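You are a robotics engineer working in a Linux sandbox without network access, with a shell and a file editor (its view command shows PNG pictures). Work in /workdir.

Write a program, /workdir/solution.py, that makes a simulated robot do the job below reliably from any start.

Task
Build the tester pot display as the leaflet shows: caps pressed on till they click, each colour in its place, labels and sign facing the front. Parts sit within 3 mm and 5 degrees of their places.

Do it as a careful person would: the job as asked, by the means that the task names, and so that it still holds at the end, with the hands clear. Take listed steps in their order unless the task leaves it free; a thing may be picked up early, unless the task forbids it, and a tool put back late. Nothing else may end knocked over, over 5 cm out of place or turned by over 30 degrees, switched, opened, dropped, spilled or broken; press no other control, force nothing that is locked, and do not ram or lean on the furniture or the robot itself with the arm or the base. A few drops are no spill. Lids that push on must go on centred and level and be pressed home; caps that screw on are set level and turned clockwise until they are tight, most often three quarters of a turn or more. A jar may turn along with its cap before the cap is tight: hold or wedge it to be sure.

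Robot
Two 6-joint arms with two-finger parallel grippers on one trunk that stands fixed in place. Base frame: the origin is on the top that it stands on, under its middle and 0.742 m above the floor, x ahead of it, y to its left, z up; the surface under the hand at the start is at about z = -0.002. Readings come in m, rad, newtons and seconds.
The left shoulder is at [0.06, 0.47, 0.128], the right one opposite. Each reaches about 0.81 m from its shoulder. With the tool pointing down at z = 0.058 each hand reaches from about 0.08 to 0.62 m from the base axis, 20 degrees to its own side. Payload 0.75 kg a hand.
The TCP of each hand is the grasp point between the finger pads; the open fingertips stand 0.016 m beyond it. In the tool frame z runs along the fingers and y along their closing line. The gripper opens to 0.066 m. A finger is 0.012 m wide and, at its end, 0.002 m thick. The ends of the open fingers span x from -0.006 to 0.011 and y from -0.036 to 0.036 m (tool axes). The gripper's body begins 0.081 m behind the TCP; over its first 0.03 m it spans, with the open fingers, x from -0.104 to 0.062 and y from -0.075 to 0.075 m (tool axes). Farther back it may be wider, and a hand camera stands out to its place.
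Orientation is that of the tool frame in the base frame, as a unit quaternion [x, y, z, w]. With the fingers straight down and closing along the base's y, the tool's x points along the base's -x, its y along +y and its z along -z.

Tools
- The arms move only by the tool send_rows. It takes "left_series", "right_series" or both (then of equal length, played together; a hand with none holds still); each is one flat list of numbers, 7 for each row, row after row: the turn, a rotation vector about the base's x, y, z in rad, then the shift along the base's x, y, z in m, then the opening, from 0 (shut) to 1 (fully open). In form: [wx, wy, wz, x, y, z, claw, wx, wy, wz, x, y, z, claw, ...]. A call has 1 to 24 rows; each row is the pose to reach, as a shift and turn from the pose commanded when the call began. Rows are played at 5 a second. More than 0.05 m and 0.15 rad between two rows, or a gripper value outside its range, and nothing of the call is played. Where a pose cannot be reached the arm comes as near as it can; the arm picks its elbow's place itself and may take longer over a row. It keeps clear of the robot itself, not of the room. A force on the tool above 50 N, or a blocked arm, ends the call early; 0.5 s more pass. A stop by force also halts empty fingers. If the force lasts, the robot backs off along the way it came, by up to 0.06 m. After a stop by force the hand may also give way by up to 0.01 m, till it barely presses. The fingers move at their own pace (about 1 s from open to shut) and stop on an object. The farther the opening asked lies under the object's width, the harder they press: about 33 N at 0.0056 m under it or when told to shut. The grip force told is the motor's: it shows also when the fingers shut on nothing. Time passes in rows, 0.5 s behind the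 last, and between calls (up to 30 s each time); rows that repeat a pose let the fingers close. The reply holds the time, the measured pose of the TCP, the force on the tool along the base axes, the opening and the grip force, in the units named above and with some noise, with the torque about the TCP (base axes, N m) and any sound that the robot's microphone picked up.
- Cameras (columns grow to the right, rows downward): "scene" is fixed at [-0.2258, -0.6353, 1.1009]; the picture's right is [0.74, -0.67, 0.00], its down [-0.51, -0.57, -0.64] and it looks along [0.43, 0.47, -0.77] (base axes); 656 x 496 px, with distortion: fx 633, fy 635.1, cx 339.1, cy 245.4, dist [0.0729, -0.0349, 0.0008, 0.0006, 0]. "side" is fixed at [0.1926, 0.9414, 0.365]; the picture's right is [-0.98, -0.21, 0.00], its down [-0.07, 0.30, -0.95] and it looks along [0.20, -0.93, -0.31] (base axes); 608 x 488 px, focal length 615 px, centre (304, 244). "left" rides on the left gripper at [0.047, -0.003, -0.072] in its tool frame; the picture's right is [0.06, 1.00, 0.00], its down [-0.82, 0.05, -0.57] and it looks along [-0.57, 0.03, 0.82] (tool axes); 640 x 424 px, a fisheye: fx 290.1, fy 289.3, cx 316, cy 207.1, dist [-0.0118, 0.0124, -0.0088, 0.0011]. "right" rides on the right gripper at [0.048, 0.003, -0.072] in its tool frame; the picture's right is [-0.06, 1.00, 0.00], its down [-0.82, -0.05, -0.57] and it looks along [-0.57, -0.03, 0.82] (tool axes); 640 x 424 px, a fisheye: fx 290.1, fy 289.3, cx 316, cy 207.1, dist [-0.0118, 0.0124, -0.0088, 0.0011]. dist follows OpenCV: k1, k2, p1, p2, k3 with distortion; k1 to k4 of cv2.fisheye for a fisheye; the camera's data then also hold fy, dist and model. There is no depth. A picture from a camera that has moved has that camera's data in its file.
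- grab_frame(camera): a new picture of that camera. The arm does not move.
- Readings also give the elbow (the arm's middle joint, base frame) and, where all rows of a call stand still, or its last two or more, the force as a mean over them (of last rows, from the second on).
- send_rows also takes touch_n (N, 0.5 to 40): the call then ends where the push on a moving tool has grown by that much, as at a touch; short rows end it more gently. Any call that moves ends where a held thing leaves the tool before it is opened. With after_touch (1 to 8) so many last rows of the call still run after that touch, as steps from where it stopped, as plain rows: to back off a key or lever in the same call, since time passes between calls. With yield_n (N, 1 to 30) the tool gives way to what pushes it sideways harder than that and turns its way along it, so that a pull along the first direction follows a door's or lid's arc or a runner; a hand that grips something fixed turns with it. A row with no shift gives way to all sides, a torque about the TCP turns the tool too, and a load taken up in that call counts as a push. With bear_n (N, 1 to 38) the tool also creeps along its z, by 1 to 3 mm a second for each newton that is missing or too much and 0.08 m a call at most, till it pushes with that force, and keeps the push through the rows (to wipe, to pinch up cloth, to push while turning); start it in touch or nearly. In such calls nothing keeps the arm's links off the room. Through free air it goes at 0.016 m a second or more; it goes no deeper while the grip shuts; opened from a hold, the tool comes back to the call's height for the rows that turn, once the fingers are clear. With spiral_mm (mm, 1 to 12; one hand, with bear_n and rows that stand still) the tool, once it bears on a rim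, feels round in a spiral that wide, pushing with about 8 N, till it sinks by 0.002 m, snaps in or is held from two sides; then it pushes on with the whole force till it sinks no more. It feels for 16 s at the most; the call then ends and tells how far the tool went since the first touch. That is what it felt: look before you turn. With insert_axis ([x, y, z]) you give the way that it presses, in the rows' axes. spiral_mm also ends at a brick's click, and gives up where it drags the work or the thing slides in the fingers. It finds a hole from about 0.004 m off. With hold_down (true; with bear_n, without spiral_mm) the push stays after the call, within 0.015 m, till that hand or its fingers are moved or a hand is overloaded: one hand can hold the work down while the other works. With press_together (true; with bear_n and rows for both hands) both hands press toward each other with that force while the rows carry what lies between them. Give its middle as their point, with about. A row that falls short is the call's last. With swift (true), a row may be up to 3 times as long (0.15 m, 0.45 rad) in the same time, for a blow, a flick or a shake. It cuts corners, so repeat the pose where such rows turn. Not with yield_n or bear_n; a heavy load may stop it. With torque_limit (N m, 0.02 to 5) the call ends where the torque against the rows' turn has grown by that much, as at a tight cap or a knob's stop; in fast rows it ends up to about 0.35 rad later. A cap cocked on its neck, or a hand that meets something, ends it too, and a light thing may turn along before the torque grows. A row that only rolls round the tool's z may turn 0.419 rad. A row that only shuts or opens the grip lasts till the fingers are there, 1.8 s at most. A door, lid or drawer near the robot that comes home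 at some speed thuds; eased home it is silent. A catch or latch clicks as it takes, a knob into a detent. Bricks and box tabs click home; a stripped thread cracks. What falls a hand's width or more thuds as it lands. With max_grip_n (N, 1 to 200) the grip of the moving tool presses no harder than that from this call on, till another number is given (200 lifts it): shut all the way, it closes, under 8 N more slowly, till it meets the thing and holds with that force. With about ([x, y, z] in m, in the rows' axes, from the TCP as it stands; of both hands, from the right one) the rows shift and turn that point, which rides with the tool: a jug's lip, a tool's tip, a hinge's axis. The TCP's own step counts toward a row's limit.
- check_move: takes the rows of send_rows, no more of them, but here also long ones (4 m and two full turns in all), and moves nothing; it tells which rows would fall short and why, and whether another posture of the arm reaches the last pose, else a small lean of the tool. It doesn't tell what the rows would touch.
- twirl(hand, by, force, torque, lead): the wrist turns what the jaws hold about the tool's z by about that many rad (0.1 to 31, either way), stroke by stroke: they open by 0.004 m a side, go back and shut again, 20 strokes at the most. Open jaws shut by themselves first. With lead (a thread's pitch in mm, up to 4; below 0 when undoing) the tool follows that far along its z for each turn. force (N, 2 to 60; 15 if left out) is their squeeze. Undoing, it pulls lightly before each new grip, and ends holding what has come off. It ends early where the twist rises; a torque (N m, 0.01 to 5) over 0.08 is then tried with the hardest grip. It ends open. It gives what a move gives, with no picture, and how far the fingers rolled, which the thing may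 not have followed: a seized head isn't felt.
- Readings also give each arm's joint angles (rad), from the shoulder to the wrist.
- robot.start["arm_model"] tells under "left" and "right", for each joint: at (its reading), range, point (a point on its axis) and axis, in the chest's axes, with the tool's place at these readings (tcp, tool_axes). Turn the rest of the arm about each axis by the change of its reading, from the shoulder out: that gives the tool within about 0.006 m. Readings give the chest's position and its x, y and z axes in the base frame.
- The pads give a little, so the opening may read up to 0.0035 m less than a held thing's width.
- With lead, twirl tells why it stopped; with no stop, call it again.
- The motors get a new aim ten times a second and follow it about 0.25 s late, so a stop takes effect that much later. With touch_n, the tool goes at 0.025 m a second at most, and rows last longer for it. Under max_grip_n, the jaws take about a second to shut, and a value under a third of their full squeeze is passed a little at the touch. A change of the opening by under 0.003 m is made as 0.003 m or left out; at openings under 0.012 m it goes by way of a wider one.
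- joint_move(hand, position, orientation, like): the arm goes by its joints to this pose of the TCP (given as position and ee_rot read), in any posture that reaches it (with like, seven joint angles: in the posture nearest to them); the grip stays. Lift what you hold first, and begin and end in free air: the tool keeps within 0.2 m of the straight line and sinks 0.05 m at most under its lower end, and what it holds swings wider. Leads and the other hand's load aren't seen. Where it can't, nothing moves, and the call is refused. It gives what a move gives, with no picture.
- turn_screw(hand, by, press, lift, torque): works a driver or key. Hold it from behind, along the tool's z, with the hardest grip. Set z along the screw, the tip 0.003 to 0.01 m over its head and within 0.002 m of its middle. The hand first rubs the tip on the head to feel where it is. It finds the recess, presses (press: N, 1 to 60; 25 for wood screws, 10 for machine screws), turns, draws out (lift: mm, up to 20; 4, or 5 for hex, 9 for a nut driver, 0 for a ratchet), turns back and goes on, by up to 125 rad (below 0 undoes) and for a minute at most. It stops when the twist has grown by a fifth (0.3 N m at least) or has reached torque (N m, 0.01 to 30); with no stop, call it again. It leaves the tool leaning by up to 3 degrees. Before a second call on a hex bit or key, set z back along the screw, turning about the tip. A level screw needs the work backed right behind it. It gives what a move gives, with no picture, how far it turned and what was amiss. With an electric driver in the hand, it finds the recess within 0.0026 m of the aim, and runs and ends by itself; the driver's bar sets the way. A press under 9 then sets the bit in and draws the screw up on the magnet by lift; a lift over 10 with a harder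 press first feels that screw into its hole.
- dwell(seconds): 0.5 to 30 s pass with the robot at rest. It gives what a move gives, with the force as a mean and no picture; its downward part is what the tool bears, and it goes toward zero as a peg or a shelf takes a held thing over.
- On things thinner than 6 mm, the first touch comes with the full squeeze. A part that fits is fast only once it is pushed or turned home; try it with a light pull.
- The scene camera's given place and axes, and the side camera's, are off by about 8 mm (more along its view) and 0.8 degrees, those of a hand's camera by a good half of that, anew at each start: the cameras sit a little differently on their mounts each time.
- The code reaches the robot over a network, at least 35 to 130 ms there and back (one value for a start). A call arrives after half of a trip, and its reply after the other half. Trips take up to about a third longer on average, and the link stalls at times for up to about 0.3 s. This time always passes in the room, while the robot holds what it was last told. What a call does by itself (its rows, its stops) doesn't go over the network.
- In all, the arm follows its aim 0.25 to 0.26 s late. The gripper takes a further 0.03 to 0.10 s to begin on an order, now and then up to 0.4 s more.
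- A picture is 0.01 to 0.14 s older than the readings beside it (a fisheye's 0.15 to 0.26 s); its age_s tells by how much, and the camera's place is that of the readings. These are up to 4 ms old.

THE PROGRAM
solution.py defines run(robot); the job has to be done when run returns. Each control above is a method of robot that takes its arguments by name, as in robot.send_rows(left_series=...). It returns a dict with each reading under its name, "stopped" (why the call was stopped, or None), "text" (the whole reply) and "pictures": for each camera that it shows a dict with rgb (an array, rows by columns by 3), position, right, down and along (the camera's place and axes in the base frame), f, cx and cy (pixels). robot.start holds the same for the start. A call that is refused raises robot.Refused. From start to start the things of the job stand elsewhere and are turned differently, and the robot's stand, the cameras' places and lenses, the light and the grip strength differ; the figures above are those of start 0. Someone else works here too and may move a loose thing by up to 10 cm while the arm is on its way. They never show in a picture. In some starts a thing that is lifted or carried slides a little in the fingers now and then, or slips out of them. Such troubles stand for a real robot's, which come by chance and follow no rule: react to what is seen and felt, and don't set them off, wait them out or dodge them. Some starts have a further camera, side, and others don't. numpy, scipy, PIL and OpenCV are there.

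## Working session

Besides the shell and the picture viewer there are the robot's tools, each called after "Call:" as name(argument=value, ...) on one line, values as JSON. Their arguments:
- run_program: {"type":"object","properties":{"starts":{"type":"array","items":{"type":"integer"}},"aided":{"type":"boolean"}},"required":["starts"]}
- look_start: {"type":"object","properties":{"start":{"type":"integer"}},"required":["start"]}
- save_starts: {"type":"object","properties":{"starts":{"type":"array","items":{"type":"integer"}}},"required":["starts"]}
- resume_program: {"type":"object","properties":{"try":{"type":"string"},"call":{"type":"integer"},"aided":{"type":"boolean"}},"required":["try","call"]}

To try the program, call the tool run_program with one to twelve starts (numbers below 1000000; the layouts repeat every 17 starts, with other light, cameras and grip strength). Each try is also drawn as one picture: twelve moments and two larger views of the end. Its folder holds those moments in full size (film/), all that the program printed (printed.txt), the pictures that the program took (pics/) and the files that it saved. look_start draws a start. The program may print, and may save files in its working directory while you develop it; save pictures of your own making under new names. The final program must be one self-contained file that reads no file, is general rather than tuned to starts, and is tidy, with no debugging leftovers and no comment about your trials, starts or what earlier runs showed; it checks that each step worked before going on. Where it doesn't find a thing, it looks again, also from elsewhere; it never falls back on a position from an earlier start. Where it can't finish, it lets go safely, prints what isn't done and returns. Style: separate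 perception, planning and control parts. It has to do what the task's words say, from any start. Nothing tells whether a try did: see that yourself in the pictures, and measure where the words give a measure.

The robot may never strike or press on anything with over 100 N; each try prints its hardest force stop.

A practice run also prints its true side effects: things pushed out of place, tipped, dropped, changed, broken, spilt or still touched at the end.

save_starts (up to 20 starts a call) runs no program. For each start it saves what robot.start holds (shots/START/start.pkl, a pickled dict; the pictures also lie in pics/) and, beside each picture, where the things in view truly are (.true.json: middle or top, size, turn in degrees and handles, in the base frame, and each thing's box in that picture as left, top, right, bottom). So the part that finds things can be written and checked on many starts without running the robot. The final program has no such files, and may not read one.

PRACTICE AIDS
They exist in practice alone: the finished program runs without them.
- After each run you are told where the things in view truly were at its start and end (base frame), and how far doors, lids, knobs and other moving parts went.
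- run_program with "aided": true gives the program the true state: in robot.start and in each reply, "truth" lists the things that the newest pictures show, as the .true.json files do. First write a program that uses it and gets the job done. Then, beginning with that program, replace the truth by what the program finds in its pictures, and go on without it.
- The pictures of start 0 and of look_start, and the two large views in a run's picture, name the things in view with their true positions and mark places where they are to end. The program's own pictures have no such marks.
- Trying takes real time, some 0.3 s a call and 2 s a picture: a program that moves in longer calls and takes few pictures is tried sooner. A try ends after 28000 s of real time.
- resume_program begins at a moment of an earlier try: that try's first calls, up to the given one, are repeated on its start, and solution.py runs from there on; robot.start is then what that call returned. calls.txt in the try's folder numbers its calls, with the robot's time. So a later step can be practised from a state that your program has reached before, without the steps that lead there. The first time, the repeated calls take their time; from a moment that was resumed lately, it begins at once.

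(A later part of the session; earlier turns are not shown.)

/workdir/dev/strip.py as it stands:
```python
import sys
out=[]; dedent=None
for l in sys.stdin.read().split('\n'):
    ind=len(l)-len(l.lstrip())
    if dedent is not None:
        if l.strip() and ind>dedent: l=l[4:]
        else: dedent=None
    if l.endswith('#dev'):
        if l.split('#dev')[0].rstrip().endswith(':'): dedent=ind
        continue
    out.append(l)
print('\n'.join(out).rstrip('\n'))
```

View /workdir/view/a.png

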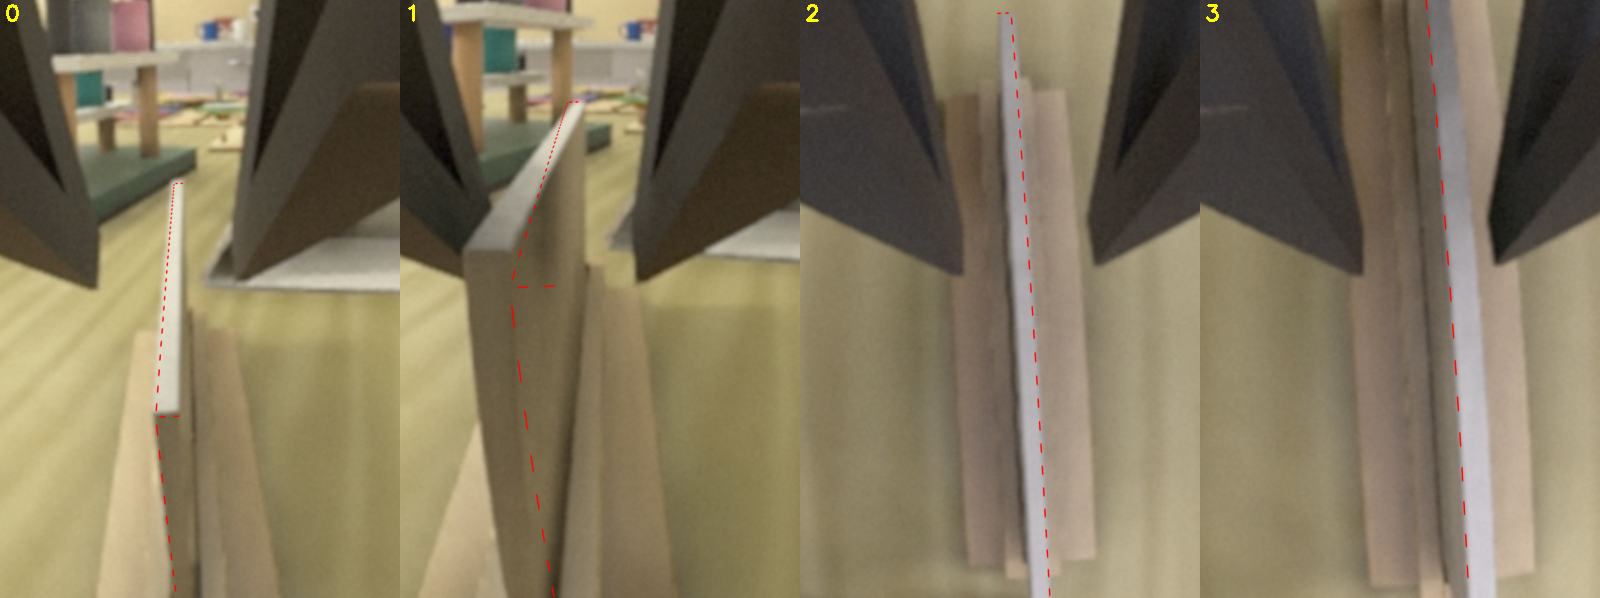

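```bash
cd /workdir && wc -l src/*.py && cat build.sh
```

```text
   152 src/10_geometry.py
   177 src/20_solids.py
   181 src/25_kit.py
    82 src/27_kinds.py
   266 src/30_view.py
   148 src/40_search.py
   182 src/42_calibration.py
   377 src/45_scene.py
    69 src/48_leaflet.py
    76 src/50_grips.py
   293 src/55_planner.py
   202 src/60_arm.py
   213 src/70_worker.py
   293 src/80_job.py
  2711 total
#!/bin/bash
# build.sh clean | build.sh dev [run_dir call]
cd /workdir
if [ "$1" = clean ]; then cat src/*.py | python dev/strip.py > solution.py
else
  R=None; [ -n "$2" ] && R="('$2',$3)"
  (echo "import os; os.environ['OMP_NUM_THREADS']=os.environ['OPENBLAS_NUM_THREADS']='1'"; cat src/*.py; echo; echo "RESUME=$R"; echo "cv2.setNumThreads(1)"; cat dev/hooks.py; [ -f dev/extra.py ] && cat dev/extra.py) > solution.py
fi
python -m py_compile solution.py && wc -l solution.py
```

```bash
cd /workdir && cat src/20_solids.py src/25_kit.py src/27_kinds.py
```

```text
class Solids:
    """A set of boxes and drums, for lines of sight and for clearances."""

    def __init__(self, poses=(), halves=(), drums=()):
        self.poses = np.array(poses, float).reshape(-1, 4, 4)
        self.halves = np.array(halves, float).reshape(-1, 3)
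        self.drums = np.array(drums, bool).reshape(-1)

    def __add__(self, other):
        return Solids(np.r_[self.poses, other.poses], np.r_[self.halves, other.halves],
                      np.r_[self.drums, other.drums])

    def at(self, pose):
        return Solids(pose @ self.poses, self.halves, self.drums)

    def grown(self, margin):
        return Solids(self.poses, np.maximum(self.halves + margin, 0.2 * MM), self.drums)

    def __getitem__(self, chosen):
        return Solids(self.poses[chosen], self.halves[chosen], self.drums[chosen])

    def local(self, points):
        return (points[None] - self.poses[:, None, :3, 3]) @ self.poses[:, :3, :3]

    def distances(self, points):
        """Signed distance of each point from each solid."""
        local = np.abs(self.local(points))
        excess = local - self.halves[:, None]
        radial = np.hypot(local[self.drums, :, 0], local[self.drums, :, 1])
        excess[self.drums, :, 0] = radial - self.halves[self.drums, :1]
        excess[self.drums, :, 1] = -1
        outside = np.maximum(excess, 0)
        deepest = np.maximum(np.maximum(excess[..., 0], excess[..., 1]), excess[..., 2])
        return np.sqrt(np.einsum("mnk,mnk->mn", outside, outside)) + np.minimum(deepest, 0)

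    def distance(self, points):
        return self.distances(points).min(0, initial=1.0)

    def clearances(self, clouds, radii, most=30 * MM):
        """How far each cloud of balls keeps from the solids, up to some distance."""
        centres = clouds.mean(1)
        extents = (np.linalg.norm(clouds - centres[:, None], axis=2) + radii).max(1)
        close, result = self.distances(centres) < extents + most, np.full(len(clouds), most)
        for index in np.flatnonzero(close.any(1)):
            rows = close[index]
            distances = self[index].distances(clouds[rows].reshape(-1, 3)).reshape(rows.sum(), -1)
            result[rows] = np.minimum(result[rows], (distances - radii).min(1))
        return result

    def hide(self, eye, points):
        """Which points lie behind a solid, seen from the eye."""
        start = self.local(eye[None])
        ray = self.local(points) - start
        ray[np.abs(ray) < 1e-9] = 1e-9
        middle, span = -start / ray, self.halves[:, None] / np.abs(ray)
        flat, foot = ray[self.drums, :, :2], start[self.drums, :, :2]
        square = (flat ** 2).sum(-1)
        nearest = -(flat * foot).sum(-1) / square
        chord = nearest ** 2 - ((foot ** 2).sum(-1) - self.halves[self.drums, :1] ** 2) / square
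        middle[self.drums, :, :2] = nearest[..., None]
        span[self.drums, :, :2] = np.where(chord > 0, np.sqrt(np.abs(chord)), -1)[..., None]
        enter, leave = (middle - span).max(-1), (middle + span).min(-1)
        return ((enter < leave) & (enter < 1) & (leave > 0)).any(0)


def box(low, high):
    low, high = np.array(low, float), np.array(high, float)
    return Solids(shift(*(low + high) / 2), (high - low) / 2, [False])


def drum(radius, bottom, top, x=0.0, y=0.0):
    return Solids(shift(x, y, (bottom + top) / 2), [radius, radius, (top - bottom) / 2], [True])


def rod(start, end, radius):
    axis = unit(end - start)
    side = unit(np.cross(axis, [0.3, 0.5, 0.8]))
    pose = make_pose(np.c_[side, np.cross(axis, side), axis], (start + end) / 2)
    return Solids(pose, [radius, radius, np.linalg.norm(end - start) / 2], [True])


UP = np.array([0.0, 0.0, 1.0])


class Shape:
    """What a kind of thing looks like: its solids, and the edges that a picture shows of it.

    An edge sample holds its place, its direction (as long as the piece it stands for), the normals
    of the two faces that meet there, and the way to its darker side if that is known.
    `tone` is -1 for a thing darker than what lies round it and 1 for a lighter one.
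    """

    def __init__(self, tone=0, spacing=3 * MM):
        self.tone, self.spacing = tone, spacing
        self.solids = Solids()
        self.edges = np.zeros((0, 5, 3))
        self.flanks = np.zeros((0, 6))

    def _shares(self, length, least=2):
        count = max(least, int(round(length / self.spacing)))
        return (np.arange(count)[:, None] + 0.5) / count

    def _add(self, points, pieces, first, second, darker=None):
        darker = self.tone * (np.asarray(first) + second) if darker is None else darker
        self.edges = np.r_[self.edges, np.stack(np.broadcast_arrays(points, pieces, first, second, darker), 1)]

    def line(self, start, end, first, second, darker=None):
        start, way = np.array(start, float), np.subtract(end, start)
        shares = self._shares(np.linalg.norm(way))
        self._add(start + shares * way, way / len(shares), np.array(first, float), np.array(second, float), darker)

    def circle(self, radius, z, x=0.0, y=0.0, face=1, sunk=False):
        """The rim of a drum's top (face 1) or bottom (face -1), or that of a hole sunk into a top."""
        angles = 2 * np.pi * self._shares(2 * np.pi * radius, least=12)[:, 0]
        out = np.c_[np.cos(angles), np.sin(angles), 0 * angles]
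        pieces = np.cross(UP, out) * 2 * np.pi * radius / len(angles)
        self._add([x, y, z] + radius * out, pieces, face * UP, face * UP if sunk else out, -out if sunk else None)

    def flank(self, radius, bottom, top, x=0.0, y=0.0, top_radius=None):
        """A round side, whose outline depends on where it is seen from."""
        growth = 0 if top_radius is None else top_radius - radius
        shares = self._shares(top - bottom)
        rows = np.broadcast_arrays(x, y, bottom + shares * (top - bottom), radius + shares * growth,
                                   growth / (top - bottom), (top - bottom) / len(shares))
        self.flanks = np.r_[self.flanks, np.hstack(rows)]

    def add_drum(self, radius, bottom, top, x=0.0, y=0.0, rims=(-1, 1)):
        self.solids += drum(radius, bottom, top, x, y)
        self.flank(radius, bottom, top, x, y)
        for face in rims:
            self.circle(radius, top if face > 0 else bottom, x, y, face)

    def add_box(self, length, width, bottom, top, foot=True):
        self.solids += box([-length / 2, -width / 2, bottom], [length / 2, width / 2, top])
        middle, half = np.array([0, 0, bottom + top]) / 2, np.diag([length, width, top - bottom]) / 2
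        for axis, a, b in itertools.product(range(3), (-1, 1), (-1, 1)):
            first, second = a * half[axis - 1], b * half[axis - 2]
            centre = middle + first + second
            if foot or centre[2] >= middle[2]:
                self.line(centre - half[axis], centre + half[axis], unit(first), unit(second))

    def add_shape(self, other, pose):
        """Take in another shape, which stands upright at a pose in this one's frame."""
        edges = other.edges @ pose[:3, :3].T
        edges[:, 0] += pose[:3, 3]
        self.edges = np.r_[self.edges, edges]
        self.flanks = np.r_[self.flanks, np.c_[carry(pose, other.flanks[:, :3]), other.flanks[:, 3:]]]
        self.solids += other.solids.at(pose)

    def skin(self, spacing):
        """Points on the edges and the round sides, about one in each cube of that size."""
        ring = np.array([[1, 0, 0], [0, 1, 0], [-1, 0, 0], [0, -1, 0]])
        points = np.r_[self.edges[:, 0], (self.flanks[:, None, :3] + self.flanks[:, None, 3:4] * ring).reshape(-1, 3)]
        return points[np.unique(np.floor(points / spacing + 0.01), axis=0, return_index=True)[1]]

    def outline(self, eye):
        """Places, directions and darker sides of the edges that face an eye in the thing's frame."""
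        points, pieces, first, second, darker = np.moveaxis(self.edges, 1, 0)
        sight = unit(eye - points)
        facing = np.sort([(first * sight).sum(1), (second * sight).sum(1)], 0)
        crease = (facing[0] > 0) & ((first * second).sum(1) < 0.99)
        keep = (facing[1] > 0.08) & ~(crease & (facing[0] < 0.15))
        parts = [(points[keep], pieces[keep], (darker * ~crease[:, None])[keep])]
        centres, (radii, slopes, lengths) = self.flanks[:, :3], self.flanks[:, 3:].T
        offset = eye - centres
        cosine = (radii + slopes * offset[:, 2]) / (np.hypot(offset[:, 0], offset[:, 1]) + 1e-9)
        keep = np.abs(cosine) < 0.97
        for sign in (-1, 1):
            angles = np.arctan2(offset[:, 1], offset[:, 0]) + sign * np.arccos(np.clip(cosine, -1, 1))
            out = np.c_[np.cos(angles), np.sin(angles), 0 * angles]
            parts.append(((centres + radii[:, None] * out)[keep],
                          ((UP + slopes[:, None] * out) * lengths[:, None])[keep], self.tone * out[keep]))
        points, pieces, darker = (np.vstack(column) for column in zip(*parts))
        keep = ~self.solids.grown(-0.6 * MM).hide(eye, points)
        return points[keep], pieces[keep], darker[keep]


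# ======================================================================================
# The kit and the hand (each thing's frame lies in the middle of its underside; -y is its front)
# ======================================================================================

BASE_SIZE = (270 * MM, 186 * MM, 26 * MM)
RECESS_RADIUS, SOCKET_RADIUS = 22.1 * MM, 10.35 * MM
SOCKET_DEPTH, RECESS_DEPTH, SLOT_DEPTH = 16 * MM, 6 * MM, 12 * MM
PITCH, FRONT_ROW = 64 * MM, -61 * MM
SHORT_SOCKET, LONG_SOCKET = (105 * MM, 3 * MM), (73 * MM, 67 * MM)
POT_RADIUS, POT_HEIGHT = 20.3 * MM, 52 * MM
LABEL_ANGLE, LABEL_HEIGHTS = 65 * DEG, (9 * MM, 36 * MM)
POST_RADIUS, PEG_RADIUS = 10 * MM, 5 * MM
POST_SIZES = {"short post": (56 * MM, 77 * MM), "long post": (106 * MM, 132 * MM)}
CAP_RADIUS, CAP_HEIGHT = 9.45 * MM, 19 * MM
SHELF_WIDTH, SHELF_THICKNESS = 54 * MM, 10 * MM
ARCH_WIDTH, ARCH_HEIGHT = 18.8 * MM, 80 * MM
SIGN_SIZE, SWATCHES = (152 * MM, 4 * MM, 70 * MM), np.arange(-4, 5) * 15.2 * MM
RACK_HEIGHT, RACK_HOLES = 21 * MM, np.array([-90, -30, 30, 90]) * MM


def row_of(count):
    return (np.arange(count) - (count - 1) / 2) * PITCH


def base_shape():
    shape = Shape(tone=-1, spacing=5 * MM)
    length, width, height = BASE_SIZE
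    shape.add_box(length, width, 0, height, foot=False)
    for x in row_of(4):
        shape.circle(RECESS_RADIUS, height, x, FRONT_ROW, sunk=True)
    for (x, y), sign in itertools.product((SHORT_SOCKET, LONG_SOCKET), (-1, 1)):
        shape.circle(SOCKET_RADIUS, height, sign * x, y, sunk=True)
    return shape


def pot_shape(with_label=False):
    shape = Shape(spacing=3 * MM)
    shape.add_drum(POT_RADIUS, 0, 38 * MM, rims=())
    shape.add_drum(21 * MM, 38 * MM, POT_HEIGHT - MM, rims=())
    shape.circle(20.6 * MM, POT_HEIGHT)
    shape.circle(POT_RADIUS - 0.2 * MM, 1.8 * MM, face=-1)
    if with_label:
        for side in (-1, 1):
            out = np.array([side * np.sin(LABEL_ANGLE), -np.cos(LABEL_ANGLE), 0])
            shape.line(*(POT_RADIUS * out + z * UP for z in LABEL_HEIGHTS), out, out)
    return shape


def post_shape(shoulder, height):
    shape = Shape(spacing=3 * MM)
    shape.add_drum(POST_RADIUS, 0, shoulder, rims=(1,))
    shape.circle(POST_RADIUS - 0.2 * MM, 1.5 * MM, face=-1)
    shape.add_drum(PEG_RADIUS, shoulder, height - 1.5 * MM, rims=())
    shape.circle(3.6 * MM, height)
    shape.solids += drum(3.6 * MM, shoulder, height)
    return shape


def post_details(shoulder, height):
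    """Any wooden bar has sides like a post's; only a post has the peg and the rims as well."""
    peg, rims = post_shape(shoulder, height), post_shape(shoulder, height)
    peg.edges, peg.flanks, rims.flanks = peg.edges[:0], peg.flanks[peg.flanks[:, 2] > shoulder], rims.flanks[:0]
    return peg, rims


def cap_shape():
    shape = Shape(tone=-1, spacing=2 * MM)
    shape.add_drum(CAP_RADIUS, 0, 16 * MM)
    shape.circle(6 * MM, CAP_HEIGHT)
    shape.solids += drum(6 * MM, 0, CAP_HEIGHT)
    return shape


def shelf_shape(recesses, hole):
    shape = Shape(tone=1, spacing=5 * MM)
    shape.add_box(2 * hole + 32 * MM, SHELF_WIDTH, 0, SHELF_THICKNESS)
    for x in row_of(recesses):
        shape.circle(RECESS_RADIUS, SHELF_THICKNESS, x, sunk=True)
    for x in (-hole, hole):
        shape.circle(5.5 * MM, SHELF_THICKNESS, x, sunk=True)
        shape.circle(5.5 * MM, 0, x, face=-1, sunk=True)
    return shape


def arch_shape():
    shape = Shape(tone=-1, spacing=4 * MM)
    shape.add_box(169 * MM, ARCH_WIDTH, 63.3 * MM, ARCH_HEIGHT)
    for side in (-1, 1):
        shape.add_drum(9.1 * MM, 0, 63.3 * MM, side * LONG_SOCKET[0], rims=(-1,))
        ends = [(x, side * 2.6 * MM, ARCH_HEIGHT) for x in (-77 * MM, 77 * MM)]
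        shape.line(*ends, UP, UP, darker=(0, -side, 0))
    return shape


def sign_shape():
    shape, front = Shape(spacing=5 * MM), (0, -1, 0)
    length, thickness, height = SIGN_SIZE
    shape.add_box(length, thickness, 0, height)
    for x, side in itertools.product(SWATCHES, (-1, 1)):
        low, high = ((x + side * 6.8 * MM, -thickness / 2, z) for z in (17.5 * MM, 34.5 * MM))
        shape.line(low, high, front, front)
    for z in (17.5 * MM, 34.5 * MM):
        shape.line((SWATCHES[0], -thickness / 2, z), (SWATCHES[-1], -thickness / 2, z), front, front)
    return shape


def rack_shape():
    shape = Shape(spacing=5 * MM)
    shape.add_box(236 * MM, 50 * MM, 0, RACK_HEIGHT)
    for x in RACK_HOLES:
        shape.circle(11.6 * MM, RACK_HEIGHT, x, sunk=True)
    return shape


def cup_shape():
    shape = Shape(spacing=4 * MM)
    shape.add_drum(25 * MM, 0, 75 * MM)
    shape.circle(21.6 * MM, 75 * MM, sunk=True)
    return shape


def leaflet_shape():
    shape = Shape(tone=1, spacing=10 * MM)
    shape.add_box(420 * MM, 4 * MM, 0, 301 * MM)
    shape.solids += box([-0.21, 0, 0], [0.21, 0.06, 0.28]) + box([-0.21, 0, 0], [0.21, 0.12, 0.17])
    return shape


DOWNWARD = np.diag([-1.0, 1, -1, 1])
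PADS = np.array([3, 0, 8]) * MM
FULL_GAP = 66 * MM
OTHER_SIDE = {"left": "right", "right": "left"}


def hand_pose(x, y, z, yaw, tilt=0.0):
    """The tool's pose with the fingers down, its camera looking toward `yaw` and raised by `tilt`."""
    return shift(x, y, z) @ turn(2, yaw) @ turn(1, -tilt) @ DOWNWARD


def finger_shape(gap):
    """The two straight edges of each finger that the hand's own camera sees against the room."""
    shape = Shape(spacing=1.5 * MM)
    toward_camera = (1, 0, 0)
    for sign in (-1, 1):
        outer = (np.array([[8.86, 2.66, 14], [17.34, 21.22, -28]]) * MM + [0, gap / 2, 0]) * [1, sign, 1]
        inner = (np.array([[-2.17, 0.22, 14], [-20.25, 5.31, -36]]) * MM + [0, gap / 2, 0]) * [1, sign, 1]
        shape.line(*outer, toward_camera, toward_camera, darker=(0, -sign, 0))
        shape.line(*inner, toward_camera, toward_camera, darker=(0, sign, 0))
    return shape


def finger_hulls(gap):
    """Corners of convex pieces that together cover the fingers, in the tool frame."""
    blade = [(8.5, 0, 16.5), (8.5, 2, 16.5), (-1.3, 0, 16.5), (-1.3, 2, 16.5), (20, 5.5, -38), (19.5, 25.5, -38),
             (-34, 8, -70), (-34, 33, -70), (10, 8, -62), (10, 33, -62)]
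    angles = np.linspace(0, 2 * np.pi, 14, endpoint=False)
    knuckle = [(14.5 + 13.5 * np.cos(a), y, -52.5 + 14.5 * np.sin(a)) for a in angles for y in (6.5, 32)]
    carriage = list(itertools.product((-34, 16), (12, 42), (-85, -58)))
    rail = list(itertools.product((-25, 20), (-40, 45), (-95, -78)))
    return [(np.array(piece) * MM + [0, gap / 2, 0]) * [1, sign, 1]
            for piece in (blade, knuckle, carriage, rail) for sign in (-1, 1)]


def arm_solids(linkage, joints, with_hand=True):
    upper, fore, tool = linkage.frames(joints)
    elbow, wrist = fore[:3, 3], carry(tool, [0, 0, -linkage.HAND])
    solids = rod(linkage.shoulder, carry(upper, [0, 0, 0.32]), 35 * MM) + rod(elbow, wrist, 42 * MM)
    if with_hand:
        solids += (box([-0.03, -0.07, -0.085], [0.03, 0.07, 0.018]) + box([-0.04, -0.08, -0.23], [0.065, 0.08, -0.06])
                   + box([-0.11, -0.03, -0.16], [0, 0.03, -0.08])).at(tool)
    return solids


def robot_solids(table):
    """The trunk and the feet of the arms."""
    solids = drum(58 * MM, table, 0.06) + drum(40 * MM, table, 1.0)
    for y in (-0.47, 0.47):
        solids += drum(108 * MM, table, 20 * MM, 0.06, y) + drum(68 * MM, table, 0.16, 0.06, y)
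    return solids


@dataclass(eq=False)
class Kind:
    """A kind of thing. Its colours, as shares of white, show at its probe points from any side.

    `period` is the turn about z after which it looks the same (0 if it is round), and `rests` are
    its poses when it rests on a level top, the upright one first. A fit that scores over `sure`
    shows such a thing, and for that each of its `details` has to show too.
    """
    name: str
    shape: Shape
    colours: list
    probes: np.ndarray
    period: float
    rests: list = field(default_factory=lambda: [np.eye(4)])
    stands_out: bool = True
    sure: float = 0.55
    details: tuple = ()

    def __post_init__(self):
        self.probes = np.array(self.probes, float).reshape(-1, 3)
        self.skin = self.shape.skin(8 * MM)
        self.height = self.shape.edges[:, 0, 2].max()
        self.body_height = POST_SIZES.get(self.name, [self.height])[0]
        self.middle = self.height / 2 * UP
        self.reach = np.linalg.norm(self.skin - self.middle, axis=1).max()

    def sprawls(self, levels):
        """Its poses once it has fallen: flat on tops at some levels, or with one end propped up."""
        poses = [shift(z=level) @ rest for rest in self.rests for level in levels]
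        for rest in self.rests:
            spans = np.ptp(carry(rest, self.skin), axis=0)
            if spans[:2].max() > 2 * spans[2]:
                rises = np.array([-44, -22, 22, 44] if self.period == 0 else [22, 44]) * MM
                for tilted in turn(1 - spans.argmax(), np.arcsin(rises / spans.max())) @ rest:
                    poses.append(shift(z=-carry(tilted, self.skin)[:, 2].min()) @ tilted)
        return poses


def lattice(xs, ys, zs):
    return np.array(list(itertools.product(xs, ys, zs))) * MM


def on_side(half_width):
    return [shift(z=half_width) @ turn(0, sign * np.pi / 2) for sign in (1, -1)]


def upside_down(height):
    return shift(z=height) @ turn(0, np.pi)


WHITE, BLACK, CREAM = (1.0, 1.0, 1.0), (0.2, 0.2, 0.2), (0.7, 0.6, 0.42)
WOOD, LIT_WOOD = (0.68, 0.53, 0.35), (0.88, 0.72, 0.53)
PAINTS = {"red": (0.89, 0.28, 0.28), "orange": (1.04, 0.6, 0.23), "yellow": (1.01, 0.95, 0.3),
          "green": (0.44, 0.79, 0.35), "teal": (0.3, 0.75, 0.78), "blue": (0.27, 0.39, 0.81),
          "purple": (0.55, 0.37, 0.73), "pink": (1.08, 0.72, 0.92), "grey": (0.5, 0.52, 0.54)}

BASE = Kind("base", base_shape(), [(0.31, 0.45, 0.41)], lattice((-125, -60, 0, 60, 125), (-85, -25, 30, 85), [26]),
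            2 * np.pi)
POT = Kind("pot", pot_shape(), list(PAINTS.values()), lattice([0], [0], [47]), 0,
           [np.eye(4), on_side(21 * MM)[0], upside_down(POT_HEIGHT)], sure=0.42)
LABELLED_POT = pot_shape(with_label=True)
POSTS = {name: Kind(name, post_shape(*size), [WOOD, LIT_WOOD], lattice([0], [0], np.linspace(15, size[0] / MM - 4, 3)),
                    0, [np.eye(4), on_side(POST_RADIUS)[0]], stands_out=False, sure=0.39, details=post_details(*size))
         for name, size in POST_SIZES.items()}
CAP = Kind("cap", cap_shape(), [BLACK], lattice([0], [0], [9]), 0,
           [np.eye(4), on_side(CAP_RADIUS)[0], upside_down(CAP_HEIGHT)], sure=0.48)
SHELVES = {name: Kind(name, shelf_shape(count, hole), [WHITE],
                      lattice(np.linspace(-hole, hole, 5) / MM * 1.1, (-20, 20), [10]), np.pi,
                      [np.eye(4), upside_down(SHELF_THICKNESS)])
           for name, count, hole in (("long shelf", 3, SHORT_SOCKET[0]), ("short shelf", 2, LONG_SOCKET[0]))}
ARCH = Kind("arch", arch_shape(), [BLACK], np.r_[lattice((-70, -25, 25, 70), [0], [72]), lattice((-73, 73), [0], [30])],
            np.pi, [np.eye(4), on_side(ARCH_WIDTH / 2)[0], upside_down(ARCH_HEIGHT)])
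SIGN = Kind("sign", sign_shape(), [(0.17, 0.27, 0.22)], lattice((-60, -20, 20, 60), [0], (39, 64)),
            2 * np.pi, [np.eye(4), *on_side(SIGN_SIZE[1] / 2)], sure=0.37)
RACK = Kind("rack", rack_shape(), [(0.85, 0.72, 0.55)], lattice((-110, -60, 0, 60, 110), (-17, 17), [21]), np.pi,
            sure=0.45)
CUP = Kind("cup", cup_shape(), [(0.65, 0.17, 0.12), (0.8, 0.72, 0.1), (0.15, 0.2, 0.55)], lattice([0], [0], [30]), 0,
           sure=0.35)
LEAFLET = Kind("leaflet", leaflet_shape(), [WHITE], lattice((-195, -100, 0, 100, 195), [0], (15, 150)), 2 * np.pi,
               [shift(z=4 * MM) @ turn(0, -30 * DEG)])
```

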